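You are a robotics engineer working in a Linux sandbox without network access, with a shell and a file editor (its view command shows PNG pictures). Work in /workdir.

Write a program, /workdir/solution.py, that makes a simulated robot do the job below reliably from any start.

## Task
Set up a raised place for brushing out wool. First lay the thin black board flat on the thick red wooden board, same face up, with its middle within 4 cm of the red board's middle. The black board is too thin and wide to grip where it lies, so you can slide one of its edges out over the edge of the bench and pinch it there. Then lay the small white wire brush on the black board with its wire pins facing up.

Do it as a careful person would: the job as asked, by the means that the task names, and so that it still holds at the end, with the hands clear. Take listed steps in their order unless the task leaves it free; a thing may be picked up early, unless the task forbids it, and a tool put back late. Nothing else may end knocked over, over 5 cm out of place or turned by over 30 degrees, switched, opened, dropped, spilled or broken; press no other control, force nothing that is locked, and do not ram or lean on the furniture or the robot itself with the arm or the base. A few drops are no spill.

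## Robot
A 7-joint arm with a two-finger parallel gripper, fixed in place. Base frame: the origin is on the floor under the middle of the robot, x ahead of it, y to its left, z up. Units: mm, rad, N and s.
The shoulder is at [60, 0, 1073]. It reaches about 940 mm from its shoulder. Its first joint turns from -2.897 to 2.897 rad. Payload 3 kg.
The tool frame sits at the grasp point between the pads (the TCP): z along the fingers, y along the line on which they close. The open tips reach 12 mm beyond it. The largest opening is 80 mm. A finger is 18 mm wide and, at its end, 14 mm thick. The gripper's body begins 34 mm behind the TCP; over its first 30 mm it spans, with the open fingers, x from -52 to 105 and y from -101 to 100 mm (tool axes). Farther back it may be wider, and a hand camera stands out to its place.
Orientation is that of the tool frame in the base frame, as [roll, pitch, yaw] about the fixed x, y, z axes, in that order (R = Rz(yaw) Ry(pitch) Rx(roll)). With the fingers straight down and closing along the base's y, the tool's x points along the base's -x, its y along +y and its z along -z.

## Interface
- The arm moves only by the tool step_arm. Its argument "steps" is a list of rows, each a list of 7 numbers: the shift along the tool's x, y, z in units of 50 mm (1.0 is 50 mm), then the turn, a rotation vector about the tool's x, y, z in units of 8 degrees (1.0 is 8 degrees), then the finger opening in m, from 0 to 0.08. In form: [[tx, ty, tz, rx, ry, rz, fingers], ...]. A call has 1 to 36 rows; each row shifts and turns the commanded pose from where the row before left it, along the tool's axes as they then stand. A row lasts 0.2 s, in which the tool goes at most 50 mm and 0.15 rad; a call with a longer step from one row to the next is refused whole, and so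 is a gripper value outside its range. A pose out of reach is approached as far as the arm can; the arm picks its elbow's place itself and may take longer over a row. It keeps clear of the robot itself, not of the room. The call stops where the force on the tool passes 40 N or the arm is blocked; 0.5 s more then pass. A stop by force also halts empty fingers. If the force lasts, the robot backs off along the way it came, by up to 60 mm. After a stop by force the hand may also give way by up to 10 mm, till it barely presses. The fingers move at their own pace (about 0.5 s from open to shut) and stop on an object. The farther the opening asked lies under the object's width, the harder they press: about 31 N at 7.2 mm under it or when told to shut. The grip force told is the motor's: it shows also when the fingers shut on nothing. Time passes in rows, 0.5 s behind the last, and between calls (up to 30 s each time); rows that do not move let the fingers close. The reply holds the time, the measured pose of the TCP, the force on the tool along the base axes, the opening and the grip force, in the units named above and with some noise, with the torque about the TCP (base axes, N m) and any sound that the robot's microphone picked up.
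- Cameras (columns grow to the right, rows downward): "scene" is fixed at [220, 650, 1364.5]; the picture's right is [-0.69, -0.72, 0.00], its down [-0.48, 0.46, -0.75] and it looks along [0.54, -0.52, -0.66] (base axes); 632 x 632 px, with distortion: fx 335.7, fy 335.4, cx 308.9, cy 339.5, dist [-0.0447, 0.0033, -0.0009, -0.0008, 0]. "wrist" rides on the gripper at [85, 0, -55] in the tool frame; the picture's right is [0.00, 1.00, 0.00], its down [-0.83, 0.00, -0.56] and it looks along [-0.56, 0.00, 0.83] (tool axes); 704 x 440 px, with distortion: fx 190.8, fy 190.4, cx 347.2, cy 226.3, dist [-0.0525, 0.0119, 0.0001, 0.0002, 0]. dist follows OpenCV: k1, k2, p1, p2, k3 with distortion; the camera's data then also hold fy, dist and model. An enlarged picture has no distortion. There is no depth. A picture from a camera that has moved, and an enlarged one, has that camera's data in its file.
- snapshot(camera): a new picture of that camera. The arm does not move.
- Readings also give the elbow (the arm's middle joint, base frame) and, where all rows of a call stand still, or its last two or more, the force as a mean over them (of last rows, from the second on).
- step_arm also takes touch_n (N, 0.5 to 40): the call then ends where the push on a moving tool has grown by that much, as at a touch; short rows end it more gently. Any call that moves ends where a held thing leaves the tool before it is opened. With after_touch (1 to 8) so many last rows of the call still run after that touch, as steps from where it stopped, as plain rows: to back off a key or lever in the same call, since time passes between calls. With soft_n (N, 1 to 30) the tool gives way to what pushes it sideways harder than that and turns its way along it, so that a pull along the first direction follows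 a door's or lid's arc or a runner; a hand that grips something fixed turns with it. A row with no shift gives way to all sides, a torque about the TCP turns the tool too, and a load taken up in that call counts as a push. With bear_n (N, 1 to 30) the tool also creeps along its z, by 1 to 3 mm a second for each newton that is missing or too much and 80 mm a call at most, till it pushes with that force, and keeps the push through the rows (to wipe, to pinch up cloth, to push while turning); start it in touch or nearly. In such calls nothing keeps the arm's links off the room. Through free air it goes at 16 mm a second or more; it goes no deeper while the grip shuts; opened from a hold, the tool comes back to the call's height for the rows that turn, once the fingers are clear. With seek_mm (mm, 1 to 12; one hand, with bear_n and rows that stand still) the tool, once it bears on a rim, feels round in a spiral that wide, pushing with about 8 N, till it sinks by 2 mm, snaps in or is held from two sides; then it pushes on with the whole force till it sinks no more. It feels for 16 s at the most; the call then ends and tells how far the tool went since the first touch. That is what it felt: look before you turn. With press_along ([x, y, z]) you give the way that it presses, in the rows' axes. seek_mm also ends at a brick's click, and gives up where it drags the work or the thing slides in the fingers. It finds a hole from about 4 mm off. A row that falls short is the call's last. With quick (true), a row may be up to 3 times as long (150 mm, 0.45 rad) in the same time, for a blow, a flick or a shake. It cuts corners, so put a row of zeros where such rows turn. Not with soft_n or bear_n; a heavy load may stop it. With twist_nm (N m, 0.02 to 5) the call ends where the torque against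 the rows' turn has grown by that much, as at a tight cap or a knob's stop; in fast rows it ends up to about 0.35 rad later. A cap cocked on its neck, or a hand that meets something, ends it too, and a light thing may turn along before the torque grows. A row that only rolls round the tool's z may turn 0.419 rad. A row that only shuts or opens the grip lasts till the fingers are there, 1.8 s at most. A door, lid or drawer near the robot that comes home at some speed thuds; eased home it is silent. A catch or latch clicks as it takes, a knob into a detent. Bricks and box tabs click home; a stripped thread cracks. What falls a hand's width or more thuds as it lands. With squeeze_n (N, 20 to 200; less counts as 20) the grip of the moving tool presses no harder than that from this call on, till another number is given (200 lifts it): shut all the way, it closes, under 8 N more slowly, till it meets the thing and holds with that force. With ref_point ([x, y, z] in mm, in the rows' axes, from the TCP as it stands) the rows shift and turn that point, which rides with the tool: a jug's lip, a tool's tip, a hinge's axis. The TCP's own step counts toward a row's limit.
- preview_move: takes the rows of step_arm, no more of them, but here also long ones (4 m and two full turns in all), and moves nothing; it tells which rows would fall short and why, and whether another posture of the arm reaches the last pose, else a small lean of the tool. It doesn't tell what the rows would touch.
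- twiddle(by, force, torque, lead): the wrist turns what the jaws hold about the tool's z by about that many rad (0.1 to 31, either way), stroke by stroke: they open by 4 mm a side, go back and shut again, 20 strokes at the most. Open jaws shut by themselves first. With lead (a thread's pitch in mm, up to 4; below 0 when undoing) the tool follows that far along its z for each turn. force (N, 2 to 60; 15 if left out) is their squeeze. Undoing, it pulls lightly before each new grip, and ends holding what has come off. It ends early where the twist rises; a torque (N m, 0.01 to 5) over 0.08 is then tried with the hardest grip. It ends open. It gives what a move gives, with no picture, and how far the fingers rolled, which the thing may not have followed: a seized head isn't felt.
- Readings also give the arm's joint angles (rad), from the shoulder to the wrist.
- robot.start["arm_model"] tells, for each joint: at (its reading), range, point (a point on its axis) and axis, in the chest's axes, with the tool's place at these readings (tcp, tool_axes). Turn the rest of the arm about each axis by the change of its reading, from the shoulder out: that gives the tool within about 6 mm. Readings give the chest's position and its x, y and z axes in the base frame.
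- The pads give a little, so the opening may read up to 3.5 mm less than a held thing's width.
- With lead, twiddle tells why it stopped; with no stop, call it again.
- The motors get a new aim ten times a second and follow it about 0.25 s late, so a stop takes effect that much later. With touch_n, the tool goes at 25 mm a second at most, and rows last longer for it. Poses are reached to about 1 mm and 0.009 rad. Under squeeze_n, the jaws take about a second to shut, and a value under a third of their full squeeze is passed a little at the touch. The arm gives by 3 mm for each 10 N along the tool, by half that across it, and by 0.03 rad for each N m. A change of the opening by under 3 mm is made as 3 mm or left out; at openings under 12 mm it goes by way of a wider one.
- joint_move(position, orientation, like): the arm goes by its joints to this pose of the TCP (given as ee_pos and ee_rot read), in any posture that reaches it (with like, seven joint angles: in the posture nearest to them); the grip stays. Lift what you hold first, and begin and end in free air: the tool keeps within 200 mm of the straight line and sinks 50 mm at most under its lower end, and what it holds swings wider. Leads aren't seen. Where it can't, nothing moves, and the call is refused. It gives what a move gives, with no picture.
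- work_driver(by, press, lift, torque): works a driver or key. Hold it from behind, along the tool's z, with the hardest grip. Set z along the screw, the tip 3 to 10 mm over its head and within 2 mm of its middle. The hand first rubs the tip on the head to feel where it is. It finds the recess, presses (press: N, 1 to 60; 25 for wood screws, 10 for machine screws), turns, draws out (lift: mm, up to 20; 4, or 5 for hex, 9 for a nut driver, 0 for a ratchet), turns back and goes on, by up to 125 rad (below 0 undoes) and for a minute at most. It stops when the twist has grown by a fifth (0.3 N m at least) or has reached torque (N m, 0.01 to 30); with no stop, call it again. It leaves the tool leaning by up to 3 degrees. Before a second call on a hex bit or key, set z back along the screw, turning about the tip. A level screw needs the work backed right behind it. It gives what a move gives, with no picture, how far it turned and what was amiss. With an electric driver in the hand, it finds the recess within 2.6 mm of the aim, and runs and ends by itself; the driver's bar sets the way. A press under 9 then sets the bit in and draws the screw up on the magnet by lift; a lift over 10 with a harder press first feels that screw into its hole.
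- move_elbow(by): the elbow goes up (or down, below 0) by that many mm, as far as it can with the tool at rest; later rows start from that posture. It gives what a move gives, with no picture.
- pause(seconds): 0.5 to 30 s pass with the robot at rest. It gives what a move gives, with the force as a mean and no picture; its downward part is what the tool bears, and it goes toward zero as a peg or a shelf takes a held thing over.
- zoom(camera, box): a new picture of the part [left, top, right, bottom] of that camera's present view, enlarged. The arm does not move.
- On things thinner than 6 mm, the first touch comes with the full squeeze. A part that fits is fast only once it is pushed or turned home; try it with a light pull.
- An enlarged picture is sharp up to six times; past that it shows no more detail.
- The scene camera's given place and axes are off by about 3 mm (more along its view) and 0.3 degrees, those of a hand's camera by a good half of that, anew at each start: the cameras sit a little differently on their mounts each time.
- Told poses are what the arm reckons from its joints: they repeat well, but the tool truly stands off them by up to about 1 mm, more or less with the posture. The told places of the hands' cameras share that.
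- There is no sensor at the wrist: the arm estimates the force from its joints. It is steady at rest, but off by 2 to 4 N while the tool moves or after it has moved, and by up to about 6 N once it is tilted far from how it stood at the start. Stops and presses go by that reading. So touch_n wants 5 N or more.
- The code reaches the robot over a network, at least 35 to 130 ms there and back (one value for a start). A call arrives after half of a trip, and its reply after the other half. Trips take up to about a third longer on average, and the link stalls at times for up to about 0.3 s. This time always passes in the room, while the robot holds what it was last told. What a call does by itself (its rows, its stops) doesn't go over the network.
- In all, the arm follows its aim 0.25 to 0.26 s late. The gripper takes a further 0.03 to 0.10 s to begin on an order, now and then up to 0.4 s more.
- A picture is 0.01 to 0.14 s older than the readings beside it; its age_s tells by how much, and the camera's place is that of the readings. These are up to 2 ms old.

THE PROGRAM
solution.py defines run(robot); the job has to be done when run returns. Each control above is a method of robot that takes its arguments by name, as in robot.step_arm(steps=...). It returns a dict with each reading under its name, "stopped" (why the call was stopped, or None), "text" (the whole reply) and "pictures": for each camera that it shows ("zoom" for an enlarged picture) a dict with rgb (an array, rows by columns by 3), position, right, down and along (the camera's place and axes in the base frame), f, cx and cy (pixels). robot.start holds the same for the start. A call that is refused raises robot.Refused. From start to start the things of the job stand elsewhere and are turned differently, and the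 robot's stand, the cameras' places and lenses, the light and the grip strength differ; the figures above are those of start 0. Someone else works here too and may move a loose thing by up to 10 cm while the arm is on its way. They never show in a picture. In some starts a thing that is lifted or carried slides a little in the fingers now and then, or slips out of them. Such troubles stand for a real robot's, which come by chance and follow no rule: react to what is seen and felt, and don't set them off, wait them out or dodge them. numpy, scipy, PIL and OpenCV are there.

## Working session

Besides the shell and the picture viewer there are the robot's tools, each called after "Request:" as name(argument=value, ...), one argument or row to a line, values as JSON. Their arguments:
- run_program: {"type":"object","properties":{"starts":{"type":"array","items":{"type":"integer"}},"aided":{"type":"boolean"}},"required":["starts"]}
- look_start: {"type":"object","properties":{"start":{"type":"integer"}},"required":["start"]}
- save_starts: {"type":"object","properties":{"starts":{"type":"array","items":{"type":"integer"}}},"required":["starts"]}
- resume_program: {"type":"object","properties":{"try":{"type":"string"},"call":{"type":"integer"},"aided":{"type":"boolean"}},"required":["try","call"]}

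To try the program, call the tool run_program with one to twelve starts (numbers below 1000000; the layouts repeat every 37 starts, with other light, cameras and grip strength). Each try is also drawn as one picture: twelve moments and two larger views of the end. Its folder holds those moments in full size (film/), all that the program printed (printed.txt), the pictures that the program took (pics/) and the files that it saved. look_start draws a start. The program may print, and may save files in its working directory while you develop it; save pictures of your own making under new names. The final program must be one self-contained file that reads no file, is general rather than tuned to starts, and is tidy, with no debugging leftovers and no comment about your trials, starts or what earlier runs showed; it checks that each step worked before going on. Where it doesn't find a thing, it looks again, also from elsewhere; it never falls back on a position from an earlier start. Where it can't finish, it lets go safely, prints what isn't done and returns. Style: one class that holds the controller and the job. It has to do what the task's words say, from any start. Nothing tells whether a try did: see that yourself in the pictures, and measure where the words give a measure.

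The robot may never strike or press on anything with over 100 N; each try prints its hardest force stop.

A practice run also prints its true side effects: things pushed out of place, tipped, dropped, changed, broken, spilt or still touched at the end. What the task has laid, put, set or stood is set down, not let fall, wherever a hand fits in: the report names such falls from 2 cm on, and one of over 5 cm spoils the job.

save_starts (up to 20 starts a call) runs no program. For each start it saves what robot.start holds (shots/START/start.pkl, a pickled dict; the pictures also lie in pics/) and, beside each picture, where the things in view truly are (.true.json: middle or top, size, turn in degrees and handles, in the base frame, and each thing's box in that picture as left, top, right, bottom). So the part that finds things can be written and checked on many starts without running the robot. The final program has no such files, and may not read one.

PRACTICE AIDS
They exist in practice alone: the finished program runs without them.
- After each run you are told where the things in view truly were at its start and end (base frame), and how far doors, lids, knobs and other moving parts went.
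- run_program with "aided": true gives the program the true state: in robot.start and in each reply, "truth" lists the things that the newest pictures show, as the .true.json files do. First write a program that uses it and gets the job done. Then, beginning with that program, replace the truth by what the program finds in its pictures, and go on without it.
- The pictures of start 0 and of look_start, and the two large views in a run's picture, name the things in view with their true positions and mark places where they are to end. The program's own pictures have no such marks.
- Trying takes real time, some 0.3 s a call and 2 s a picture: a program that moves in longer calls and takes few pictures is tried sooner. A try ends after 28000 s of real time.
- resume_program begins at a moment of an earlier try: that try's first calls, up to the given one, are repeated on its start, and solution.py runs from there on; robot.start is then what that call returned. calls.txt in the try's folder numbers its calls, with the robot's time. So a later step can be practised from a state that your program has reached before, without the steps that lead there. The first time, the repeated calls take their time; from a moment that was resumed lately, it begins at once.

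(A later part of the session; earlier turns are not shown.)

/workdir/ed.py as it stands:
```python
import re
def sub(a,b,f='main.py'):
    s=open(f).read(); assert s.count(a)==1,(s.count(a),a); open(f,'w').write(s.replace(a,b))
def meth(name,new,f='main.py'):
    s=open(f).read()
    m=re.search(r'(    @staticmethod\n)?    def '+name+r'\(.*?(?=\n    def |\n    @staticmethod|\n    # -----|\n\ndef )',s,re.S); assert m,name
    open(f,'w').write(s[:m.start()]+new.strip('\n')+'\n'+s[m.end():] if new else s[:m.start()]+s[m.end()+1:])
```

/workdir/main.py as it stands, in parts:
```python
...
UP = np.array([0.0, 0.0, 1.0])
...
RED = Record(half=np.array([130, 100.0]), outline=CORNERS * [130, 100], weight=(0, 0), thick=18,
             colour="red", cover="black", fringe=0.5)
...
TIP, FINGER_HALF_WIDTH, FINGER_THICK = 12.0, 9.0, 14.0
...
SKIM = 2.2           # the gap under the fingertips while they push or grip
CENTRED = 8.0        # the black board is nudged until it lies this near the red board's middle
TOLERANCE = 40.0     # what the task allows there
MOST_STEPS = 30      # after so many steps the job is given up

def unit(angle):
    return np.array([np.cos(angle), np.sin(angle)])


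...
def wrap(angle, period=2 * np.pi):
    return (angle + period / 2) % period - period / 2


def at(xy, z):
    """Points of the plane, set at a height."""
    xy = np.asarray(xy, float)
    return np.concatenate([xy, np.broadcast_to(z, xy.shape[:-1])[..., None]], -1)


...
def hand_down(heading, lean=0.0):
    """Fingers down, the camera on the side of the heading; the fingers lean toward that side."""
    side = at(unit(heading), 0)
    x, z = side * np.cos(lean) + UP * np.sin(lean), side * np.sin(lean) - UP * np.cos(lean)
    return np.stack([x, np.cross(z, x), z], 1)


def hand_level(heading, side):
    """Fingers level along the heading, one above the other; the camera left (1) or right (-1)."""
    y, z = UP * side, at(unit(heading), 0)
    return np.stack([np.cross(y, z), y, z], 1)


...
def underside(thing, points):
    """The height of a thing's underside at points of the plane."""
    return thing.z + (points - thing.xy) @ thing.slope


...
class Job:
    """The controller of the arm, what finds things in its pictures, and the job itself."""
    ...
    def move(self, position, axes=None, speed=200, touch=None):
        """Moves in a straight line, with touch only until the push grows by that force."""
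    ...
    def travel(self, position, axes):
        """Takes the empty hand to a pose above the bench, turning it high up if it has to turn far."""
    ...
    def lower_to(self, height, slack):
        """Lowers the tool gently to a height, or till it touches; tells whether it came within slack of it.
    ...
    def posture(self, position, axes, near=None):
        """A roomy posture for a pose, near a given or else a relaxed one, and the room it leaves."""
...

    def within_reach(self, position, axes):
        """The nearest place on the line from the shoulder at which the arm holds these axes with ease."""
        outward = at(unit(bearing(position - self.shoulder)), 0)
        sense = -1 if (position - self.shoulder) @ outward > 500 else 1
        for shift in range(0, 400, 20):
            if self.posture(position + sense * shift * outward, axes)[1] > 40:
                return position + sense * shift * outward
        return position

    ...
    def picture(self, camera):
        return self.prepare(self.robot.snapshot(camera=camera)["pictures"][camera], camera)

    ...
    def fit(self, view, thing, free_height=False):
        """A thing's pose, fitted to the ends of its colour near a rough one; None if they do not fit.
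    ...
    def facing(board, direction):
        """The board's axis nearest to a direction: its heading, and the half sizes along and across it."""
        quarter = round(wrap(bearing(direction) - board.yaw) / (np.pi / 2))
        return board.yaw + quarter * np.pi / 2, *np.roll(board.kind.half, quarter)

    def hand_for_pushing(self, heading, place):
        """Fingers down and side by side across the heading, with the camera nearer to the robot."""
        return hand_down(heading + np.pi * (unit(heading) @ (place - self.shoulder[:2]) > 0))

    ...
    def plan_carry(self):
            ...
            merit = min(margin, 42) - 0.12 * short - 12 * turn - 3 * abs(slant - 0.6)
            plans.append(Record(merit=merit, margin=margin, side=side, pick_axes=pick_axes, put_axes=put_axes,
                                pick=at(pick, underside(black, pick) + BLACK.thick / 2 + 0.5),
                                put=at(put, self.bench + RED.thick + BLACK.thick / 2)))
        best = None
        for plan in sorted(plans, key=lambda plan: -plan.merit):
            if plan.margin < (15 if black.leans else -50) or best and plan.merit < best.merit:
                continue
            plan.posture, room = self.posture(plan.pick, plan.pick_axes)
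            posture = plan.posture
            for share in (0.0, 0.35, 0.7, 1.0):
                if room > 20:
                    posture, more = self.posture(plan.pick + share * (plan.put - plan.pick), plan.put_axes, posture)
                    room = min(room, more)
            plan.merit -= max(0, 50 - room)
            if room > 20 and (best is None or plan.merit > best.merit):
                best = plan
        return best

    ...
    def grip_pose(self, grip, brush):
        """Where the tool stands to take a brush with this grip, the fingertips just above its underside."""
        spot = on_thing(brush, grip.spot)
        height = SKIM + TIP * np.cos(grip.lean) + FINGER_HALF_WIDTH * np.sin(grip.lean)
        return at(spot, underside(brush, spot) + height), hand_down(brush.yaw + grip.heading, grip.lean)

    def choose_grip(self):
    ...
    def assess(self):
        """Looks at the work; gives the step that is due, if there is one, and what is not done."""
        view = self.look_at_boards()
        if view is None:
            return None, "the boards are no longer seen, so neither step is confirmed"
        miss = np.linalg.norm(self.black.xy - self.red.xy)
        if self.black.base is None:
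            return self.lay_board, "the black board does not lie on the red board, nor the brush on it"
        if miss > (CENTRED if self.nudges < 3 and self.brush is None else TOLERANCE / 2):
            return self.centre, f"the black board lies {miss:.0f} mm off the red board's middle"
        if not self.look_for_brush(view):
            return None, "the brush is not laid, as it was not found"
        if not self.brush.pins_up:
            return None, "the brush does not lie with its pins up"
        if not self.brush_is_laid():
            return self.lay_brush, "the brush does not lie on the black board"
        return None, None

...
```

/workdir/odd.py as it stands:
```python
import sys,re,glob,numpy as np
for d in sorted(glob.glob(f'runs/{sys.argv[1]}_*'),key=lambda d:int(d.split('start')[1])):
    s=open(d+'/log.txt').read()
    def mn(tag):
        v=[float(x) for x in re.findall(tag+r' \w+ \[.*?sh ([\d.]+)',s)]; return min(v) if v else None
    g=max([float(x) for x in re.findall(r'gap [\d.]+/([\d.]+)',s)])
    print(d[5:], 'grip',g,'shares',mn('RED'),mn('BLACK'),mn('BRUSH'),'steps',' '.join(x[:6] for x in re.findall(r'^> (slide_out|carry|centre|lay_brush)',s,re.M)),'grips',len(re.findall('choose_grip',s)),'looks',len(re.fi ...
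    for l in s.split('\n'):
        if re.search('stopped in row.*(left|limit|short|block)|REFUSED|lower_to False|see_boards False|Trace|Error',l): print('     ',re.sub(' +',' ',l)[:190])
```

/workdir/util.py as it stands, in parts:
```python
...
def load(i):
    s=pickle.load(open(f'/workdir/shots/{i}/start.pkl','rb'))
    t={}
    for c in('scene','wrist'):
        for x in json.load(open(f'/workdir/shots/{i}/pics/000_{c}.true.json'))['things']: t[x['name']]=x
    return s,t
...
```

Request:
run_program(
  starts=[65,66,67,68,69,70,71,72,73],
  aided=true,
)

```text
start 65: the program ran to its end; ended at 105 s after 66 calls; force stops 0; side effects: none; picture: runs/013_start65/film.png
truly, at the start (base frame, mm): black sorting board middle [488.0, 135.0, 803.0], turned -45.0 degrees; red wooden board middle [283.0, 382.0, 809.0], turned 45.0 degrees; wire slicker brush middle [597.0, 364.0, 812.0], turned 45.0 degrees; cross-tip screwdriver middle [338.0, 565.0, 813.0], turned -41.0 degrees; tool drawer middle [241.0, 510.0, 695.0], slid to 0.0 (shut 0.0, open 300.0); thin gap gauge middle [377.0, 617.0, 807.0], turned -48.0 degrees; wool scale tare button middle [176.0, 741.0, 819.0], slid to -0.0 (shut 0.0, open 2.0); hand brush middle [421.0, 746.0, 839.0], turned -39.0 degrees
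truly, at the end (base frame, mm): black sorting board middle [284.0, 381.0, 821.0], turned -45.0 degrees; red wooden board middle [283.0, 382.0, 809.0], turned 45.0 degrees; wire slicker brush middle [284.0, 380.0, 837.0], turned 44.0 degrees; cross-tip screwdriver middle [338.0, 565.0, 813.0], turned -41.0 degrees; thin gap gauge middle [377.0, 617.0, 807.0], turned -48.0 degrees; tool drawer middle [241.0, 510.0, 695.0], slid to 0.0 (shut 0.0, open 300.0); hand brush middle [421.0, 746.0, 839.0], turned -39.0 degrees; wool scale tare button middle [176.0, 741.0, 819.0], slid to -0.0 (shut 0.0, open 2.0)
truly, parts that move: tool drawer slides from 0 (shut) to 300 (open) mm: 0 at the start, 0 to 0 on the way, 0 at the end; wool scale tare button slides from 0 (shut) to 2 (open) mm: -0 at the start, -0 to -0 on the way, -0 at the end; card drawer slides from 0 (shut) to 300 (open) mm: 0 at the start, 0 to 0 on the way, 0 at the end; small drum turns from 0 (shut) to 360 (open) degrees: 0 at the start, 0 to 0 on the way, 0 at the end; wing drawer slides from 0 (shut) to 300 (open) mm: 0 at the start, 0 to 0 on the way, 0 at the end; pulley side rear cap screw turns from 0 (shut) to 360 (open) degrees: -0 at the start, -0 to -0 on the way, -0 at the end; pulley side front block screw turns from 0 (shut) to 360 (open) degrees: -0 at the start, -0 to -0 on the way, -0 at the end; pulley side bearing block slides from -2 (shut) to 4 (open) mm: 0.1 at the start, 0.1 to 0.1 on the way, 0.1 at the end
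Done.

start 66: the program ran to its end; ended at 88 s after 56 calls; force stops 0; side effects: none; picture: runs/013_start66/film.png
truly, at the start (base frame, mm): black sorting board middle [559.0, 134.0, 803.0], turned -45.0 degrees; red wooden board middle [354.0, 382.0, 809.0], turned 45.0 degrees; wire slicker brush middle [668.0, 364.0, 812.0], turned 45.0 degrees; card drawer middle [665.0, 156.0, 695.0], slid to 0.0 (shut 0.0, open 300.0)
truly, at the end (base frame, mm): black sorting board middle [353.0, 382.0, 821.0], turned -45.0 degrees; red wooden board middle [354.0, 382.0, 809.0], turned 45.0 degrees; wire slicker brush middle [354.0, 381.0, 837.0], turned 45.0 degrees; cross-tip screwdriver middle [409.0, 565.0, 813.0], turned -41.0 degrees; thin gap gauge middle [447.0, 617.0, 807.0], turned -48.0 degrees; tool drawer middle [311.0, 509.0, 695.0], slid to 0.0 (shut 0.0, open 300.0); hand brush middle [492.0, 746.0, 839.0], turned -39.0 degrees; wool scale tare button middle [247.0, 740.0, 819.0], slid to -0.0 (shut 0.0, open 2.0)
truly, parts that move: card drawer slides from 0 (shut) to 300 (open) mm: 0 at the start, 0 to 0 on the way, 0 at the end; tool drawer slides from 0 (shut) to 300 (open) mm: 0 at the start, 0 to 0 on the way, 0 at the end; wool scale tare button slides from 0 (shut) to 2 (open) mm: -0 at the start, -0 to -0 on the way, -0 at the end; small drum turns from 0 (shut) to 360 (open) degrees: 0 at the start, 0 to 0 on the way, 0 at the end; wing drawer slides from 0 (shut) to 300 (open) mm: 0 at the start, 0 to 0 on the way, 0 at the end; pulley side bearing block slides from -2 (shut) to 4 (open) mm: 0.1 at the start, 0.1 to 0.1 on the way, 0.1 at the end; pulley side rear cap screw turns from 0 (shut) to 360 (open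) degrees: -0 at the start, -0 to -0 on the way, -0 at the end; pulley side front block screw turns from 0 (shut) to 360 (open) degrees: -0 at the start, -0 to -0 on the way, -0 at the end
Done.

start 67: the program ran to its end; ended at 104 s after 64 calls; force stops 0; side effects: none; picture: runs/013_start67/film.png
truly, at the start (base frame, mm): black sorting board middle [488.0, 135.0, 803.0], turned -45.0 degrees; red wooden board middle [283.0, 382.0, 809.0], turned 45.0 degrees; wire slicker brush middle [597.0, 364.0, 812.0], turned 45.0 degrees
truly, at the end (base frame, mm): black sorting board middle [283.0, 384.0, 821.0], turned -45.0 degrees; red wooden board middle [283.0, 382.0, 809.0], turned 45.0 degrees; wire slicker brush middle [285.0, 384.0, 837.0], turned 46.0 degrees; cross-tip screwdriver middle [338.0, 565.0, 813.0], turned -41.0 degrees; thin gap gauge middle [377.0, 617.0, 807.0], turned -48.0 degrees; hand brush middle [421.0, 746.0, 839.0], turned -39.0 degrees; wool scale tare button middle [176.0, 741.0, 819.0], slid to -0.0 (shut 0.0, open 2.0)
truly, parts that move: wool scale tare button slides from 0 (shut) to 2 (open) mm: -0 at the start, -0 to -0 on the way, -0 at the end; small drum turns from 0 (shut) to 360 (open) degrees: 0 at the start, 0 to 0 on the way, 0 at the end; pulley side front block screw turns from 0 (shut) to 360 (open) degrees: -0 at the start, -0 to -0 on the way, -0 at the end; tool drawer slides from 0 (shut) to 300 (open) mm: 0 at the start, 0 to 0 on the way, 0 at the end; card drawer slides from 0 (shut) to 300 (open) mm: 0 at the start, 0 to 0 on the way, 0 at the end; pulley side bearing block slides from -2 (shut) to 4 (open) mm: 0.1 at the start, 0.1 to 0.1 on the way, 0.1 at the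 end
Done.

start 68: the program ran to its end; ended at 88 s after 54 calls; force stops 0; side effects: none; picture: runs/013_start68/film.png
truly, at the start (base frame, mm): black sorting board middle [594.0, 170.0, 803.0], turned -45.0 degrees; red wooden board middle [389.0, 417.0, 809.0], turned 45.0 degrees; wire slicker brush middle [704.0, 400.0, 812.0], turned 45.0 degrees; cross-tip screwdriver middle [445.0, 600.0, 813.0], turned -41.0 degrees; tool drawer middle [347.0, 545.0, 695.0], slid to 0.0 (shut 0.0, open 300.0); thin gap gauge middle [483.0, 653.0, 807.0], turned -48.0 degrees
truly, at the end (base frame, mm): black sorting board middle [386.0, 416.0, 821.0], turned -46.0 degrees; red wooden board middle [389.0, 417.0, 809.0], turned 45.0 degrees; wire slicker brush middle [386.0, 413.0, 837.0], turned 45.0 degrees; cross-tip screwdriver middle [445.0, 600.0, 813.0], turned -41.0 degrees; thin gap gauge middle [483.0, 653.0, 807.0], turned -48.0 degrees; tool drawer middle [347.0, 545.0, 695.0], slid to 0.0 (shut 0.0, open 300.0); hand brush middle [527.0, 781.0, 839.0], turned -39.0 degrees; wool scale tare button middle [282.0, 776.0, 819.0], slid to -0.0 (shut 0.0, open 2.0)
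truly, parts that move: tool drawer slides from 0 (shut) to 300 (open) mm: 0 at the start, 0 to 0 on the way, 0 at the end; wool scale tare button slides from 0 (shut) to 2 (open) mm: -0 at the start, -0 to -0 on the way, -0 at the end; card drawer slides from 0 (shut) to 300 (open) mm: 0 at the start, 0 to 0 on the way, 0 at the end; small drum turns from 0 (shut) to 360 (open) degrees: 0 at the start, 0 to 0 on the way, 0 at the end; wing drawer slides from 0 (shut) to 300 (open) mm: 0 at the start, 0 to 0 on the way, 0 at the end; pulley side bearing block slides from -2 (shut) to 4 (open) mm: 0.1 at the start, 0.1 to 0.1 on the way, 0.1 at the end
Done.

start 69: the program ran to its end; ended at 86 s after 54 calls; force stops 0; side effects: none; picture: runs/013_start69/film.png
truly, at the start (base frame, mm): black sorting board middle [559.0, 134.0, 803.0], turned -45.0 degrees; red wooden board middle [354.0, 382.0, 809.0], turned 45.0 degrees; wire slicker brush middle [668.0, 364.0, 812.0], turned 45.0 degrees; cross-tip screwdriver middle [409.0, 565.0, 813.0], turned -41.0 degrees; tool drawer middle [311.0, 509.0, 695.0], slid to 0.0 (shut 0.0, open 300.0); thin gap gauge middle [447.0, 617.0, 807.0], turned -48.0 degrees; card drawer middle [665.0, 156.0, 695.0], slid to 0.0 (shut 0.0, open 300.0); hand brush middle [492.0, 746.0, 839.0], turned -39.0 degrees
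truly, at the end (base frame, mm): black sorting board middle [354.0, 382.0, 821.0], turned -45.0 degrees; red wooden board middle [354.0, 382.0, 809.0], turned 45.0 degrees; wire slicker brush middle [352.0, 384.0, 837.0], turned 45.0 degrees; cross-tip screwdriver middle [409.0, 565.0, 813.0], turned -41.0 degrees; thin gap gauge middle [447.0, 617.0, 807.0], turned -48.0 degrees; tool drawer middle [311.0, 509.0, 695.0], slid to 0.0 (shut 0.0, open 300.0); hand brush middle [492.0, 746.0, 839.0], turned -39.0 degrees; wool scale tare button middle [247.0, 740.0, 819.0], slid to -0.0 (shut 0.0, open 2.0)
truly, parts that move: tool drawer slides from 0 (shut) to 300 (open) mm: 0 at the start, 0 to 0 on the way, 0 at the end; card drawer slides from 0 (shut) to 300 (open) mm: 0 at the start, 0 to 0 on the way, 0 at the end; wool scale tare button slides from 0 (shut) to 2 (open) mm: -0 at the start, -0 to -0 on the way, -0 at the end; small drum turns from 0 (shut) to 360 (open) degrees: 0 at the start, 0 to 0 on the way, 0 at the end; wing drawer slides from 0 (shut) to 300 (open) mm: 0 at the start, 0 to 0 on the way, 0 at the end; pulley side bearing block slides from -2 (shut) to 4 (open) mm: 0.1 at the start, 0.1 to 0.1 on the way, 0.1 at the end; pulley side front block screw turns from 0 (shut) to 360 (open) degrees: -0 at the start, -0 to -0 on the way, -0 at the end
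Done.

start 70: the program ran to its end; ended at 304 s after 206 calls; force stops 0; side effects: none; picture: runs/013_start70/film.png
truly, at the start (base frame, mm): black sorting board middle [559.0, 64.0, 803.0], turned -45.0 degrees; red wooden board middle [353.0, 311.0, 809.0], turned 45.0 degrees; wire slicker brush middle [668.0, 294.0, 812.0], turned 45.0 degrees; cross-tip screwdriver middle [409.0, 494.0, 813.0], turned -41.0 degrees; card drawer middle [665.0, 85.0, 695.0], slid to 0.0 (shut 0.0, open 300.0)
truly, at the end (base frame, mm): black sorting board middle [315.0, 268.0, 821.0], turned -55.0 degrees; red wooden board middle [353.0, 311.0, 809.0], turned 45.0 degrees; wire slicker brush middle [668.0, 294.0, 812.0], turned 45.0 degrees; cross-tip screwdriver middle [409.0, 494.0, 813.0], turned -41.0 degrees; thin gap gauge middle [447.0, 547.0, 807.0], turned -48.0 degrees; tool drawer middle [311.0, 439.0, 695.0], slid to 0.0 (shut 0.0, open 300.0); hand brush middle [491.0, 675.0, 839.0], turned -39.0 degrees; wool scale tare button middle [246.0, 670.0, 819.0], slid to -0.0 (shut 0.0, open 2.0)
truly, parts that move: card drawer slides from 0 (shut) to 300 (open) mm: 0 at the start, 0 to 0 on the way, 0 at the end; tool drawer slides from 0 (shut) to 300 (open) mm: 0 at the start, 0 to 0 on the way, 0 at the end; wool scale tare button slides from 0 (shut) to 2 (open) mm: -0 at the start, -0 to -0 on the way, -0 at the end; small drum turns from 0 (shut) to 360 (open) degrees: 0 at the start, 0 to 0 on the way, 0 at the end; wing drawer slides from 0 (shut) to 300 (open) mm: 0 at the start, 0 to 0 on the way, 0 at the end
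Not done: the black board lies 58 mm off the red board's middle.

start 71: the program ran to its end; ended at 90 s after 54 calls; force stops 0; side effects: none; picture: runs/013_start71/film.png
truly, at the start (base frame, mm): black sorting board middle [559.0, 134.0, 803.0], turned -45.0 degrees; red wooden board middle [354.0, 382.0, 809.0], turned 45.0 degrees; wire slicker brush middle [668.0, 364.0, 812.0], turned 45.0 degrees; card drawer middle [665.0, 156.0, 695.0], slid to 0.0 (shut 0.0, open 300.0)
truly, at the end (base frame, mm): black sorting board middle [355.0, 383.0, 821.0], turned -45.0 degrees; red wooden board middle [354.0, 382.0, 809.0], turned 45.0 degrees; wire slicker brush middle [357.0, 384.0, 837.0], turned 45.0 degrees; cross-tip screwdriver middle [409.0, 565.0, 813.0], turned -41.0 degrees; thin gap gauge middle [447.0, 617.0, 807.0], turned -48.0 degrees; tool drawer middle [311.0, 509.0, 695.0], slid to 0.0 (shut 0.0, open 300.0); hand brush middle [492.0, 746.0, 839.0], turned -39.0 degrees; wool scale tare button middle [247.0, 740.0, 819.0], slid to -0.0 (shut 0.0, open 2.0)
truly, parts that move: card drawer slides from 0 (shut) to 300 (open) mm: 0 at the start, 0 to 0 on the way, 0 at the end; tool drawer slides from 0 (shut) to 300 (open) mm: 0 at the start, 0 to 0 on the way, 0 at the end; wool scale tare button slides from 0 (shut) to 2 (open) mm: -0 at the start, -0 to -0 on the way, -0 at the end; small drum turns from 0 (shut) to 360 (open) degrees: 0 at the start, 0 to 0 on the way, 0 at the end; wing drawer slides from 0 (shut) to 300 (open) mm: 0 at the start, 0 to 0 on the way, 0 at the end; pulley side front block screw turns from 0 (shut) to 360 (open) degrees: -0 at the start, -0 to -0 on the way, -0 at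 the end; pulley side bearing block slides from -2 (shut) to 4 (open) mm: 0.1 at the start, 0.1 to 0.1 on the way, 0.1 at the end
Done.

start 72: the program ran to its end; ended at 141 s after 85 calls; force stops 0; side effects: none; picture: runs/013_start72/film.png
truly, at the start (base frame, mm): black sorting board middle [700.0, 134.0, 803.0], turned -45.0 degrees; red wooden board middle [495.0, 382.0, 809.0], turned 45.0 degrees; wire slicker brush middle [810.0, 364.0, 812.0], turned 45.0 degrees; cross-tip screwdriver middle [551.0, 565.0, 813.0], turned -41.0 degrees
truly, at the end (base frame, mm): black sorting board middle [492.0, 381.0, 821.0], turned -46.0 degrees; red wooden board middle [495.0, 382.0, 809.0], turned 45.0 degrees; wire slicker brush middle [492.0, 380.0, 837.0], turned 42.0 degrees; cross-tip screwdriver middle [551.0, 565.0, 813.0], turned -41.0 degrees; thin gap gauge middle [589.0, 617.0, 807.0], turned -48.0 degrees; tool drawer middle [453.0, 509.0, 695.0], slid to 0.0 (shut 0.0, open 300.0); hand brush middle [633.0, 746.0, 839.0], turned -39.0 degrees; wool scale tare button middle [388.0, 740.0, 819.0], slid to -0.0 (shut 0.0, open 2.0)
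truly, parts that move: tool drawer slides from 0 (shut) to 300 (open) mm: 0 at the start, 0 to 0 on the way, 0 at the end; wool scale tare button slides from 0 (shut) to 2 (open) mm: -0 at the start, -0 to -0 on the way, -0 at the end; card drawer slides from 0 (shut) to 300 (open) mm: 0 at the start, 0 to 0 on the way, 0 at the end; small drum turns from 0 (shut) to 360 (open) degrees: 0 at the start, 0 to 0 on the way, 0 at the end; pulley side rear cap screw turns from 0 (shut) to 360 (open) degrees: -0 at the start, -0 to -0 on the way, -0 at the end; pulley side front block screw turns from 0 (shut) to 360 (open) degrees: -0 at the start, -0 to -0 on the way, -0 at the end; pulley side bearing block slides from -2 (shut) to 4 (open) mm: 0.1 at the start, 0.1 to 0.1 on the way, 0.1 at the end; pulley side front cap screw turns from 0 (shut) to 360 (open) degrees: -0 at the start, -0 to -0 on the way, -0 at the end
Done.

start 73: the program ran to its end; ended at 615 s after 252 calls; force stops 0; side effects: none; picture: runs/013_start73/film.png
truly, at the start (base frame, mm): black sorting board middle [523.0, 99.0, 803.0], turned -45.0 degrees; red wooden board middle [318.0, 346.0, 809.0], turned 45.0 degrees; wire slicker brush middle [633.0, 329.0, 812.0], turned 45.0 degrees; cross-tip screwdriver middle [374.0, 529.0, 813.0], turned -41.0 degrees; thin gap gauge middle [412.0, 582.0, 807.0], turned -48.0 degrees; hand brush middle [456.0, 710.0, 839.0], turned -39.0 degrees
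truly, at the end (base frame, mm): black sorting board middle [279.0, 305.0, 821.0], turned -55.0 degrees; red wooden board middle [318.0, 346.0, 809.0], turned 45.0 degrees; wire slicker brush middle [633.0, 329.0, 812.0], turned 45.0 degrees; cross-tip screwdriver middle [374.0, 529.0, 813.0], turned -41.0 degrees; thin gap gauge middle [412.0, 582.0, 807.0], turned -48.0 degrees; hand brush middle [456.0, 710.0, 839.0], turned -39.0 degrees; wool scale tare button middle [211.0, 705.0, 819.0], slid to -0.0 (shut 0.0, open 2.0)
truly, parts that move: wool scale tare button slides from 0 (shut) to 2 (open) mm: -0 at the start, -0 to -0 on the way, -0 at the end; small drum turns from 0 (shut) to 360 (open) degrees: 0 at the start, 0 to 0 on the way, 0 at the end; tool drawer slides from 0 (shut) to 300 (open) mm: 0 at the start, 0 to 0 on the way, 0 at the end
Not done: the black board lies 57 mm off the red board's middle.
```

```bash
cd /workdir && awk '/> centre/{c++} c>=1 && c<=3' runs/013_start70/log.txt | cut -c1-210 | head -50; echo; awk '/> centre/{c++} c>=1 && c<=2' runs/013_start73/log.txt | cut -c1-210 | head -40
```

```text
> centre
   29 step_ t48.2 [ 24.7 315.  905.4] F[-1.0, -0.4, -0.3] gap 80.0/0.0 q[ 0.1 -0.8  1.   3.   0.9  0.9 -0.4]  out of reach, approached as far as the arm can: row 7 (row 7: the arm would meet the robot's body; s
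   30 step_ t49.2 [ 25.6 314.9 971.1] F[0.0, -0.5, -1.0] gap 80.0/0.0 q[ 0.2 -1.   0.8  3.   0.7  1.1 -0.3]  
   31 joint t50.8 [  8.6 386.  970.6] F[0.3, 0.2, -0.9] gap 80.0/0.1 q[ 0.5 -0.5  0.4  2.8  0.3  0.8  0.1]  
   32 step_ t52.5 [ 14.9 317.4 910.5] F[0.9, 0.0, 0.2] gap 80.0/0.2 q[ 0.2 -0.8  1.   3.   0.9  0.9 -0.3]  out of reach, approached as far as the arm can: row 3 (row 3: the arm would meet the robot's body; shor
   33 step_ t55.0 [  32.2  499.6 1009.8] F[1.3, -0.8, 0.9] gap 80.0/0.0 q[-0.5  0.   1.3  2.2 -0.   1.3  0. ]  
   34 snapshot {'camera': 'wrist'}
   view 7 look_at_boards
  < fit red [ 30.3 468.7 800.4] yaw 135.0 sh 0.99 iv 0.97 su 66 fr 0.8 ERR [ 0.6 -0.8  0.4] 0.0 tilt 0
  < fit black [ 33.7 410.8 818.4] yaw 124.8 sh 0.82 iv 1.00 su 174 fr 1.0 ERR [ 0.5 -1.4  0.4] -0.2 tilt 0
  < fit black [ 33.7 410.8 818.4] yaw 124.8 sh 0.82 iv 1.00 su 174 fr 1.0 ERR [ 0.5 -1.4  0.4] -0.2 tilt 0
  < fit black [ 33.7 410.8 818.4] yaw 124.8 sh 0.82 iv 1.00 su 174 fr 1.0 ERR [ 0.5 -1.4  0.4] -0.2 tilt 0
  < fit black [ 33.7 410.8 818.4] yaw 124.8 sh 0.82 iv 1.00 su 174 fr 1.0 ERR [ 0.5 -1.4  0.4] -0.2 tilt 0
  < fit black [ 33.7 410.8 818.4] yaw 124.8 sh 0.82 iv 1.00 su 174 fr 1.0 ERR [ 0.5 -1.4  0.4] -0.2 tilt 0
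  < fit black [ 33.7 410.8 818.4] yaw 124.8 sh 0.82 iv 1.00 su 174 fr 1.0 ERR [ 0.5 -1.4  0.4] -0.2 tilt 0
  < see_boards True
    RED red [ 30.3 468.7 800.4] yaw 135.0 sh 0.99 iv 0.97 su 66 fr 0.8 ERR [ 0.6 -0.8  0.4] 0.0 tilt 0
    BLACK black [ 33.7 410.8 818.4] yaw 124.8 sh 0.82 iv 1.00 su 174 fr 1.0 ERR [ 0.5 -1.4  0.4] -0.2 tilt 0 miss 58.0
> centre
   35 step_ t57.9 [ 16.4 315.7 905.1] F[-0.1, -0.2, -0.4] gap 80.0/0.0 q[ 0.2 -0.8  1.   3.   0.9  0.9 -0.3]  out of reach, approached as far as the arm can: row 6 (row 6: the arm would meet the robot's body; s
   36 step_ t58.9 [ 15.8 314.5 971. ] F[-0.4, -1.3, -0.7] gap 80.0/0.1 q[ 0.2 -1.   0.8  3.   0.7  1.1 -0.3]  
   37 joint t60.3 [  8.6 366.3 969.9] F[0.5, -1.2, 0.3] gap 80.0/0.1 q[ 0.4 -0.6  0.6  2.9  0.4  0.9 -0. ]  
   38 step_ t61.7 [ 13.4 315.9 911.8] F[0.3, -0.1, 0.2] gap 80.0/0.0 q[ 0.2 -0.8  1.   3.   0.9  0.9 -0.3]  out of reach, approached as far as the arm can: row 3 (row 3: the arm would meet the robot's body; sho
   39 step_ t64.3 [  32.1  500.6 1010.6] F[1.2, -1.3, 0.8] gap 80.0/0.0 q[-0.5  0.   1.3  2.2 -0.   1.3  0. ]  
   40 snapshot {'camera': 'wrist'}
   view 8 look_at_boards
  < fit red [ 30.  469.3 800.4] yaw 135.0 sh 1.00 iv 1.00 su 67 fr 0.7 ERR [ 0.3 -0.3  0.4] -0.0 tilt 0
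  < fit black [ 33.6 411.3 818.4] yaw 124.7 sh 0.77 iv 1.00 su 174 fr 0.9 ERR [ 0.3 -0.9  0.4] -0.3 tilt 0
  < fit black [ 33.6 411.3 818.4] yaw 124.7 sh 0.77 iv 1.00 su 174 fr 0.9 ERR [ 0.3 -0.9  0.4] -0.3 tilt 0
  < fit black [ 33.6 411.3 818.4] yaw 124.7 sh 0.77 iv 1.00 su 174 fr 0.9 ERR [ 0.3 -0.9  0.4] -0.3 tilt 0
  < fit black [ 33.6 411.3 818.4] yaw 124.7 sh 0.77 iv 1.00 su 174 fr 0.9 ERR [ 0.3 -0.9  0.4] -0.3 tilt 0
  < fit black [ 33.6 411.3 818.4] yaw 124.7 sh 0.77 iv 1.00 su 174 fr 0.9 ERR [ 0.3 -0.9  0.4] -0.3 tilt 0
  < fit black [ 33.6 411.3 818.4] yaw 124.7 sh 0.77 iv 1.00 su 174 fr 0.9 ERR [ 0.3 -0.9  0.4] -0.3 tilt 0
  < see_boards True
    RED red [ 30.  469.3 800.4] yaw 135.0 sh 1.00 iv 1.00 su 67 fr 0.7 ERR [ 0.3 -0.3  0.4] -0.0 tilt 0
    BLACK black [ 33.6 411.3 818.4] yaw 124.7 sh 0.77 iv 1.00 su 174 fr 0.9 ERR [ 0.3 -0.9  0.4] -0.3 tilt 0 miss 58.0
> centre
   41 step_ t67.1 [ 14.8 315.2 905.2] F[0.5, -0.3, 0.3] gap 80.0/0.1 q[ 0.1 -0.8  1.   3.   0.9  0.9 -0.3]  out of reach, approached as far as the arm can: row 6 (row 6: the arm would meet the robot's body; sho
   42 step_ t68.1 [ 16.1 315.  970.2] F[0.1, -0.7, -0.3] gap 80.0/0.1 q[ 0.2 -1.   0.8  3.   0.7  1.1 -0.3]  
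   43 joint t69.6 [  8.  366.4 970.5] F[0.4, -0.6, 1.1] gap 80.0/0.2 q[ 0.4 -0.6  0.6  2.9  0.4  0.9 -0. ]  
   44 step_ t71.1 [ 13.4 316.  911.6] F[0.1, -0.5, -0.5] gap 80.0/0.1 q[ 0.2 -0.8  1.   3.   0.9  0.9 -0.3]  out of reach, approached as far as the arm can: row 3 (row 3: the arm would meet the robot's body; sh
   45 step_ t72.1 [ 16.5 347.6 928.1] F[0.0, -0.3, -0.8] gap 80.0/0.1 q[ 0.  -0.7  1.   2.9  0.8  0.9 -0.3]  out of reach, approached as far as the arm can: row 2 (row 2: the arm would meet the robot's body; sh
   46 step_ t73.1 [ 16.  347.9 970.6] F[0.3, -0.6, -0.5] gap 80.0/0.0 q[ 0.  -0.9  0.9  2.9  0.7  1.1 -0.3]  
   47 joint t75.3 [  32.   502.1 1009.3] F[1.5, -1.4, 1.4] gap 80.0/0.1 q[ 0.1  0.   0.7  2.2 -0.   1.3  0. ]  
   48 snapshot {'camera': 'wrist'}
   view 9 look_at_boards
  < fit red [ 30.3 469.4 800.4] yaw 135.1 sh 1.00 iv 0.99 su 67 fr 0.7 ERR [ 0.6 -0.1  0.4] 0.1 tilt 0
  < fit black [ 33.7 411.6 818.4] yaw 124.7 sh 0.76 iv 1.00 su 174 fr 0.9 ERR [ 0.4 -0.7  0.4] -0.3 tilt 0
  < fit black [ 33.7 411.6 818.4] yaw 124.7 sh 0.76 iv 1.00 su 174 fr 0.9 ERR [ 0.4 -0.7  0.4] -0.3 tilt 0
  < fit black [ 33.7 411.6 818.4] yaw 124.7 sh 0.76 iv 1.00 su 174 fr 0.9 ERR [ 0.4 -0.7  0.4] -0.3 tilt 0

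> centre
   29 step_ t51.0 [-35.8 304.8 901.2] F[-1.2, 0.7, 0.6] gap 79.9/0.0 q[ 1.9 -0.8 -1.1  3.  -1.   0.9  1.1]  
   30 snapshot {'camera': 'wrist'}
   view 7 shove
  < fit black [-18.2 408.3 819.1] yaw 124.9 sh 0.82 iv 0.69 su 73 fr 2.1 ERR [ 0.2 -4.7  1.1] -0.1 tilt 0
   31 step_ t51.9 [-35.1 305.3 895.9] F[-0.9, 0.3, 0.2] gap 79.9/0.2 q[ 1.9 -0.8 -1.1  3.  -1.   0.9  1.1]  out of reach, approached as far as the arm can: row 1 (row 1: the arm would meet the robot's body; sho
   32 step_ t58.9 [-35.1 305.1 895.9] F[-0.9, 0.3, 0.1] gap 79.9/0.1 q[ 1.9 -0.8 -1.1  3.  -1.   0.9  1.1]  
   33 step_ t59.7 [-35.1 305.2 899.4] F[0.1, 0.3, 1.3] gap 79.9/0.0 q[ 1.9 -0.8 -1.1  3.  -1.   0.9  1.1]  
   34 step_ t67.0 [-35.2 305.3 895.6] F[0.4, 0.2, 1.3] gap 79.9/0.0 q[ 1.9 -0.8 -1.1  3.  -1.   0.9  1.1]  
  < lower_to False
   35 step_ t68.8 [ -19.   498.9 1011.8] F[0.2, 2.6, -0.3] gap 79.9/0.0 q[ 2.6 -0.7 -1.5  2.1 -0.5  1.5  0.6]  
   36 snapshot {'camera': 'wrist'}
   view 8 look_at_boards
  < fit red [-19.7 466.4 801.1] yaw 135.0 sh 1.00 iv 1.00 su 68 fr 0.9 ERR [ 0.1 -3.1  1.1] -0.0 tilt 0
  < fit black [-18.2 409.1 819.1] yaw 124.9 sh 0.90 iv 1.00 su 174 fr 1.5 ERR [ 0.2 -3.9  1.1] -0.1 tilt 0
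  < fit black [-18.2 409.  819.1] yaw 124.9 sh 0.90 iv 1.00 su 174 fr 1.5 ERR [ 0.2 -3.9  1.1] -0.1 tilt 0
  < fit black [-18.2 409.1 819.1] yaw 124.9 sh 0.90 iv 1.00 su 174 fr 1.5 ERR [ 0.2 -3.9  1.1] -0.1 tilt 0
  < fit black [-18.2 409.  819.1] yaw 124.9 sh 0.90 iv 1.00 su 174 fr 1.5 ERR [ 0.2 -3.9  1.1] -0.1 tilt 0
  < fit black [-18.2 409.1 819.1] yaw 124.9 sh 0.90 iv 1.00 su 174 fr 1.5 ERR [ 0.2 -3.9  1.1] -0.1 tilt 0
  < fit black [-18.2 409.  819.1] yaw 124.9 sh 0.90 iv 1.00 su 174 fr 1.5 ERR [ 0.2 -3.9  1.1] -0.1 tilt 0
  < see_boards True
    RED red [-19.7 466.4 801.1] yaw 135.0 sh 1.00 iv 1.00 su 68 fr 0.9 ERR [ 0.1 -3.1  1.1] -0.0 tilt 0
    BLACK black [-18.2 409.  819.1] yaw 124.9 sh 0.90 iv 1.00 su 174 fr 1.5 ERR [ 0.2 -3.9  1.1] -0.1 tilt 0 miss 57.4
> centre
   37 step_ t70.9 [-37.5 303.4 900.6] F[-1.7, 1.2, 1.3] gap 79.9/0.0 q[ 1.9 -0.9 -1.1  3.  -1.   0.9  1.2]  
   38 snapshot {'camera': 'wrist'}
   view 9 shove
  < fit black [-17.2 406.7 819.1] yaw 124.9 sh 0.61 iv 0.70 su 47 fr 2.4 ERR [ 1.2 -6.3  1.1] -0.1 tilt 0
   39 step_ t71.8 [-37.3 303.8 899.7] F[-1.0, 0.4, 1.1] gap 79.9/0.0 q[ 1.9 -0.9 -1.1  3.  -1.   0.9  1.2]  out of reach, approached as far as the arm can: row 1 (row 1: the arm would meet the robot's body; sho
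   40 step_ t79.2 [-37.3 303.8 899.7] F[-1.0, 0.4, 1.2] gap 79.9/0.0 q[ 1.9 -0.9 -1.1  3.  -1.   0.9  1.2]  
   41 step_ t80.0 [-37.4 303.6 904. ] F[-0.1, 0.0, 0.3] gap 79.9/0.0 q[ 1.9 -0.9 -1.1  3.  -1.   0.9  1.1]  
   42 step_ t87.8 [-37.3 303.8 900.1] F[-1.0, 0.6, 0.3] gap 79.9/0.0 q[ 1.9 -0.9 -1.1  3.  -1.   0.9  1.2]  
  < lower_to False
   43 step_ t89.8 [ -18.7  499.2 1009.1] F[-1.0, 1.1, 1.3] gap 79.9/0.0 q[ 2.6 -0.7 -1.5  2.1 -0.5  1.5  0.6]  
   44 snapshot {'camera': 'wrist'}
   view 10 look_at_boards
  < fit red [-19.3 466.4 801.1] yaw 134.9 sh 1.00 iv 0.96 su 68 fr 0.9 ERR [ 0.5 -3.1  1.1] -0.1 tilt 0
  < fit black [-17.7 409.  819.1] yaw 124.9 sh 0.90 iv 1.00 su 174 fr 1.4 ERR [ 0.7 -3.9  1.1] -0.1 tilt 0
  < fit black [-17.7 409.  819.1] yaw 124.9 sh 0.90 iv 1.00 su 174 fr 1.4 ERR [ 0.7 -3.9  1.1] -0.1 tilt 0
  < fit black [-17.7 409.  819.1] yaw 124.9 sh 0.90 iv 1.00 su 174 fr 1.4 ERR [ 0.7 -3.9  1.1] -0.1 tilt 0
```

```bash
cd /workdir && python3 odd.py 013 | awk '!/lower_to False/' | cut -c1-220 | head -40; grep -l "out of reach" runs/01[0-3]*/log.txt | while read f; do echo $f $(grep -c "out of reach" $f); done
```

```text
013_start65 grip 32.5 shares 1.0 0.83 1.0 steps slide_ carry centre centre lay_br grips 1 looks 14
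013_start66 grip 34.3 shares 0.99 0.87 0.96 steps slide_ carry centre lay_br grips 1 looks 12
013_start67 grip 24.9 shares 0.89 0.88 0.86 steps slide_ carry centre centre lay_br grips 1 looks 13
013_start68 grip 42.2 shares 0.99 0.84 0.91 steps slide_ carry centre lay_br grips 1 looks 11
013_start69 grip 35.6 shares 0.89 0.84 0.87 steps slide_ carry centre lay_br grips 1 looks 11
013_start70 grip 32.4 shares 0.99 0.75 None steps slide_ carry centre centre centre centre centre centre centre centre centre centre centre centre centre centre centre centre centre centre centre centre centre centre cen
013_start71 grip 35.3 shares 0.99 0.72 0.97 steps slide_ carry centre lay_br grips 1 looks 11
013_start72 grip 27.6 shares 0.93 0.82 0.73 steps slide_ carry centre lay_br lay_br lay_br grips 3 looks 18
       47 step_ t76.5 [262. 800.7 856.7] F[-1.3, -0.8, -2.0] gap 0.0/20.9 q[ 0.4 1.1 0.2 0.9 -0.2 1.1 -3.3] stopped in row 4: the held thing left the tool; the commande HELD [316.8 830.1 812. ] y4
       63 step_ t104.9 [142.2 692.2 856.6] F[0.2, -1.3, -1.2] gap 0.0/20.4 q[ 0.4 0.6 0.3 1.8 -0.2 0.8 -3.1] stopped in row 8: the held thing left the tool; the commande HELD [232.6 758.7 820. ] y
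013_start73 grip 36.0 shares 1.0 0.85 None steps slide_ carry centre centre centre centre centre centre centre centre centre centre centre centre centre centre centre centre centre centre centre centre centre centre cent
runs/013_start70/log.txt 61
runs/013_start73/log.txt 28
```

```bash
cd /workdir && for s in 012_start60 013_start72 013_start65; do echo == $s; grep -E "^> |BLACK|plan_carry|out of reach" runs/$s/log.txt | cut -c1-200; done
```

```text
== 012_start60
> survey
    BLACK black [399.  591.5 802. ] yaw 134.9 sh 1.00 iv 1.00 su 174 fr 1.5 ERR [-0.5  1.1  2. ] -0.1 tilt 0 miss 318.9
> slide_out
    BLACK black [399.8 534.6 801.2] yaw 134.9 sh 1.00 iv 1.00 su 174 fr 1.0 ERR [-1.1  0.7  1.2] -0.1 tilt 0 miss 330.8
  < plan_carry {'merit': 39.87, 'margin': 42.24, 'side': 1.0, 'pick': array([704.8, -48.7, 804.7]), 'put': array([473.8, 192.2, 822.2]), 'posture': array([-0.8,  1.2,  0.5,  1.4,  1. ,  1.4, -0.9])}
> carry
    BLACK black [ 98.6 577.9 819.2] yaw 117.1 sh 0.79 iv 1.00 su 159 fr 1.5 ERR [1.7 1.6 1.2] 0.1 tilt 0 miss 47.2
> centre
    BLACK black [ 96.5 628.4 819.2] yaw 128.5 sh 1.00 iv 0.97 su 173 fr 1.1 ERR [-0.4  1.2  1.2] 0.5 tilt 0 miss 18.0
> centre
    BLACK black [ 94.4 618.2 819.2] yaw 131.1 sh 1.00 iv 1.00 su 174 fr 1.1 ERR [-0.4  1.6  1.2] 0.1 tilt 0 miss 14.9
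> centre
    BLACK black [ 78.7 619.7 819.2] yaw 134.4 sh 1.00 iv 1.00 su 174 fr 1.2 ERR [-0.5  1.7  1.2] 0.4 tilt 0 miss 1.9
> look_for_brush
> lay_brush
> reach_brush
    BLACK black [ 78.6 619.6 819.2] yaw 134.4 sh 1.00 iv 1.00 su 174 fr 1.1 ERR [-0.6  1.6  1.2] 0.4 tilt 0 miss 2.1
> look_for_brush
== 013_start72
> survey
    BLACK black [399.9 586.5 802.2] yaw 134.8 sh 1.00 iv 1.00 su 174 fr 1.6 ERR [-0.3 -3.2  2.2] -0.2 tilt 0 miss 318.7
> slide_out
    BLACK black [397.1 525.6 800.1] yaw 134.6 sh 1.00 iv 1.00 su 174 fr 1.1 ERR [-1.7 -3.3  0.1] -0.4 tilt 0 miss 331.8
  < plan_carry {'merit': 39.87, 'margin': 43.13, 'side': 1.0, 'pick': array([695.7, -53.3, 803.6]), 'put': array([468.5, 191.2, 821.1]), 'posture': array([-0.7,  1.1,  0.4,  1.5,  1. ,  1.5, -0.9])}
> carry
    BLACK black [ 80.9 560.6 818.1] yaw 124.4 sh 0.82 iv 1.00 su 162 fr 0.9 ERR [ 1.  -3.   0.1] 0.4 tilt 0 miss 57.1
> centre
    BLACK black [ 78.3 614.8 818.1] yaw 134.5 sh 1.00 iv 1.00 su 173 fr 0.8 ERR [-0.2 -2.5  0.1] 0.5 tilt 0 miss 3.1
> look_for_brush
> lay_brush
> reach_brush
    BLACK black [ 77.7 614.6 818.1] yaw 134.5 sh 0.99 iv 1.00 su 174 fr 0.6 ERR [-0.8 -2.7  0.1] 0.5 tilt 0 miss 3.2
> look_for_brush
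> lay_brush
> reach_brush
    BLACK black [ 77.3 614.4 818.1] yaw 134.5 sh 0.97 iv 1.00 su 174 fr 0.8 ERR [-1.2 -2.9  0.1] 0.5 tilt 0 miss 3.1
> look_for_brush
> lay_brush
> reach_brush
    BLACK black [ 79.6 614.3 818.1] yaw 134.3 sh 1.00 iv 1.00 su 174 fr 0.8 ERR [ 1.1 -3.   0.1] 0.3 tilt 0 miss 3.1
> look_for_brush
== 013_start65
> survey
    BLACK black [249.  439.5 799.7] yaw 134.9 sh 1.00 iv 1.00 su 173 fr 2.0 ERR [-0.6 -1.  -0.3] -0.1 tilt 0 miss 319.9
> slide_out
    BLACK black [246.7 380.2 800.4] yaw 134.5 sh 0.94 iv 1.00 su 151 fr 1.8 ERR [-2.2 -0.2  0.4] -0.5 tilt 0 miss 328.9
  < plan_carry {'merit': 33.6, 'margin': 41.74, 'side': 1.0, 'pick': array([486.3, -49.8, 803.9]), 'put': array([276.3, 173. , 821.4]), 'posture': array([-0.8,  0.9,  0.2,  1.9,  0.8,  1.7, -1.2])}
> carry
    BLACK black [-40.9 410.4 818.4] yaw 124.7 sh 0.83 iv 1.00 su 149 fr 1.4 ERR [ 1.5 -1.1  0.4] -0.3 tilt 0 miss 65.7
> centre
    BLACK black [-51.5 469.3 818.4] yaw 134.4 sh 0.99 iv 1.00 su 172 fr 1.7 ERR [-0.6 -0.2  0.4] 0.4 tilt 0 miss 18.2
> centre
    BLACK black [-68.9 469.4 818.4] yaw 134.9 sh 0.99 iv 1.00 su 172 fr 1.7 ERR [-0.3 -0.8  0.4] -0.1 tilt 0 miss 1.0
> look_for_brush
> lay_brush
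> reach_brush
    BLACK black [-69.  469.5 818.4] yaw 134.7 sh 0.99 iv 1.00 su 172 fr 1.9 ERR [-0.4 -0.8  0.4] -0.3 tilt 0 miss 0.9
> look_for_brush
```

```bash
cd /workdir && python3 - <<'E'
from ed import *
sub('''def hand_level(heading, side):''','''def tip_drop(lean):
    """How far the fingertips of a leaning hand reach below the TCP."""
    return TIP * np.cos(lean) + FINGER_HALF_WIDTH * np.sin(lean)


def hand_level(heading, side):''')
meth('hand_for_pushing','')
meth('shove','''
    def pushing_pose(self, tips, heading, lean):
        """Where the tool stands with its fingertips at a place, side by side across a heading.

        The camera is on the side nearer to the robot.
        """
        side = heading + np.pi * (unit(heading) @ (self.black.xy - self.shoulder[:2]) > 0)
        return tips + at(-TIP * np.sin(lean) * unit(side), tip_drop(lean)), hand_down(side, lean)

    def shove(self, direction, goal, goal_heading):
        """Sets both fingertips behind a side of the black board and slides it to a goal and a heading.

        If that side lies on the bench, the tips first feel for the bench. The hand leans as far as
        the arm needs it to.
        """
        heading, depth, _ = self.facing(self.black, direction)
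        tips = at(self.black.xy - (depth + FINGER_HALF_WIDTH + 10) * unit(heading),
                  self.bench + (RED.thick if self.black.base else 0))
        lean = max(np.radians([0, 8, 16, 24]),
                   key=lambda lean: min(35, self.posture(*self.pushing_pose(tips, heading, lean))[1]))
        start, axes = self.pushing_pose(tips, heading, lean)
        self.opening = 0.08
        if not self.travel(start + 70 * UP, axes):
            return
        seen = self.fit(self.picture("wrist"), self.black)
        if not seen or np.linalg.norm(seen.xy - self.black.xy) > 8 or not self.move(start + 26 * UP):
            return
        if not self.black.base and tips[:2] @ self.inward > self.edge + 15:
            self.lower_to(start[2] - 15, 20)
            error = self.position[2] - start[2]
            if error > 11:
                return
            self.bench, self.bench_felt, start = self.bench + error, True, start + error * UP
            self.move(start + SKIM * UP)
        elif not self.lower_to(start[2] + SKIM, 1.5):
            return
        turn = Rotation.from_rotvec(UP * wrap(goal_heading - heading)).as_matrix()
        reach = turn @ (start - at(self.black.xy - 10 * unit(heading), 0))
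        self.move(at(goal, SKIM) + reach, turn @ axes, speed=45)
        self.move(self.aim - at(5 * unit(goal_heading), 0), speed=45)
''')
sub('''        height = SKIM + TIP * np.cos(grip.lean) + FINGER_HALF_WIDTH * np.sin(grip.lean)
        return at(spot, underside(brush, spot) + height), hand_down(brush.yaw + grip.heading, grip.lean)
''','''        height = underside(brush, spot) + SKIM + tip_drop(grip.lean)
        return at(spot, height), hand_down(brush.yaw + grip.heading, grip.lean)
''')
sub('''        if miss > (CENTRED if self.nudges < 3 and self.brush is None else TOLERANCE / 2):
''','''        if miss > (TOLERATED if self.brush else np.interp(self.nudges, (2, 6), (CENTRED, TOLERATED))):
''')
sub('''TOLERANCE = 40.0     # what the task allows there
''','''TOLERATED = 32.0     # or, if nudging does not get it there, this near
''')
E
cat > /tmp/t.py <<'E'
import sys; sys.path.insert(0,'/workdir')
from util import *
from main import *
class R: pass
s,t=load(33); r=R(); r.start=s; j=Job(r); j.bench=800; j.inward=unit(np.pi/4); j.edge=340
N=unit(np.pi/4); T=unit(-np.pi/4)
for t_ in (-120,-70,-20,30,80):
  for n in (380,410,460):
    j.black=Record(xy=t_*T+n*N)
    h=np.radians(35)
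    tips=at(j.black.xy-106*unit(h),818)
    print(t_,n,[round(float(j.posture(*j.pushing_pose(tips,h,l))[1])) if j.posture(*j.pushing_pose(tips,h,l))[0] is not None else None for l in np.radians([0,8,16,24,32])],[round(float(j.posture(*j.pushing_pose(tips+70*UP,h,l))[1])) if j.posture(*j.pushing_pose(tips+70*UP,h,l))[0] is not None else None for l in np.radians([0,8,16,24,32])])
E
python3 /tmp/t.py
```

```text
-120 380 [39, 16, 35, 55, 76] [8, 26, 38, 56, 76]
-120 410 [17, 35, 54, 75, 94] [26, 39, 56, 77, 97]
-120 460 [49, 68, 89, 102, 94] [49, 69, 90, 111, 119]
-70 380 [47, 0, 18, 39, 62] [1, 13, 23, 42, 62]
-70 410 [39, 17, 38, 60, 84] [12, 25, 42, 62, 84]
-70 460 [32, 52, 74, 98, 94] [40, 54, 77, 100, 123]
-20 380 [54, 4, 5, 28, 51] [3, 1, 12, 32, 54]
-20 410 [45, 5, 27, 50, 74] [0, 14, 31, 54, 77]
-20 460 [20, 41, 64, 89, 94] [29, 43, 67, 91, 116]
30 380 [51, 24, 1, 23, 47] [5, 1, 5, 27, 50]
30 410 [48, 0, 21, 45, 70] [1, 6, 25, 49, 73]
30 460 [13, 35, 65, 84, 94] [21, 38, 62, 87, 113]
80 380 [49, 23, 1, 23, 48] [5, 2, 4, 28, 52]
80 410 [49, 1, 21, 46, 72] [1, 2, 25, 50, 75]
80 460 [12, 35, 59, 85, 94] [15, 37, 63, 88, 114]
```

```bash
cd /workdir && python3 - <<'E'
from ed import *
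sub('''    def within_reach(self, position, axes):''','''    def room_along(self, poses):
        """The posture in which to begin a path through these poses, and the least room on the way."""
        first, least = self.posture(*poses[0])
        posture = first
        for pose in poses[1:]:
            if least > 0:
                posture, room = self.posture(*pose, posture)
                least = min(least, room)
        return first, least

    def within_reach(self, position, axes):''')
sub('''            plan.posture, room = self.posture(plan.pick, plan.pick_axes)
            posture = plan.posture
            for share in (0.0, 0.35, 0.7, 1.0):
                if room > 20:
                    posture, more = self.posture(plan.pick + share * (plan.put - plan.pick), plan.put_axes, posture)
                    room = min(room, more)
''','''            path = [(position, plan.put_axes) for position in np.linspace(plan.pick, plan.put, 4)]
            plan.posture, room = self.room_along([(plan.pick, plan.pick_axes)] + path)
''')
sub('''        lean = max(np.radians([0, 8, 16, 24]),
                   key=lambda lean: min(35, self.posture(*self.pushing_pose(tips, heading, lean))[1]))
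        start, axes = self.pushing_pose(tips, heading, lean)
''','''        poses = [self.pushing_pose(tips, heading, lean) for lean in np.radians([0, 8, 16, 24, 32])]
        start, axes = max(poses, key=lambda pose: min(20, self.room_along([(pose[0] + 70 * UP, pose[1]), pose])[1]))
''')
E
cat main.py dbg.py > solution.py
```

```text
(no output)
```

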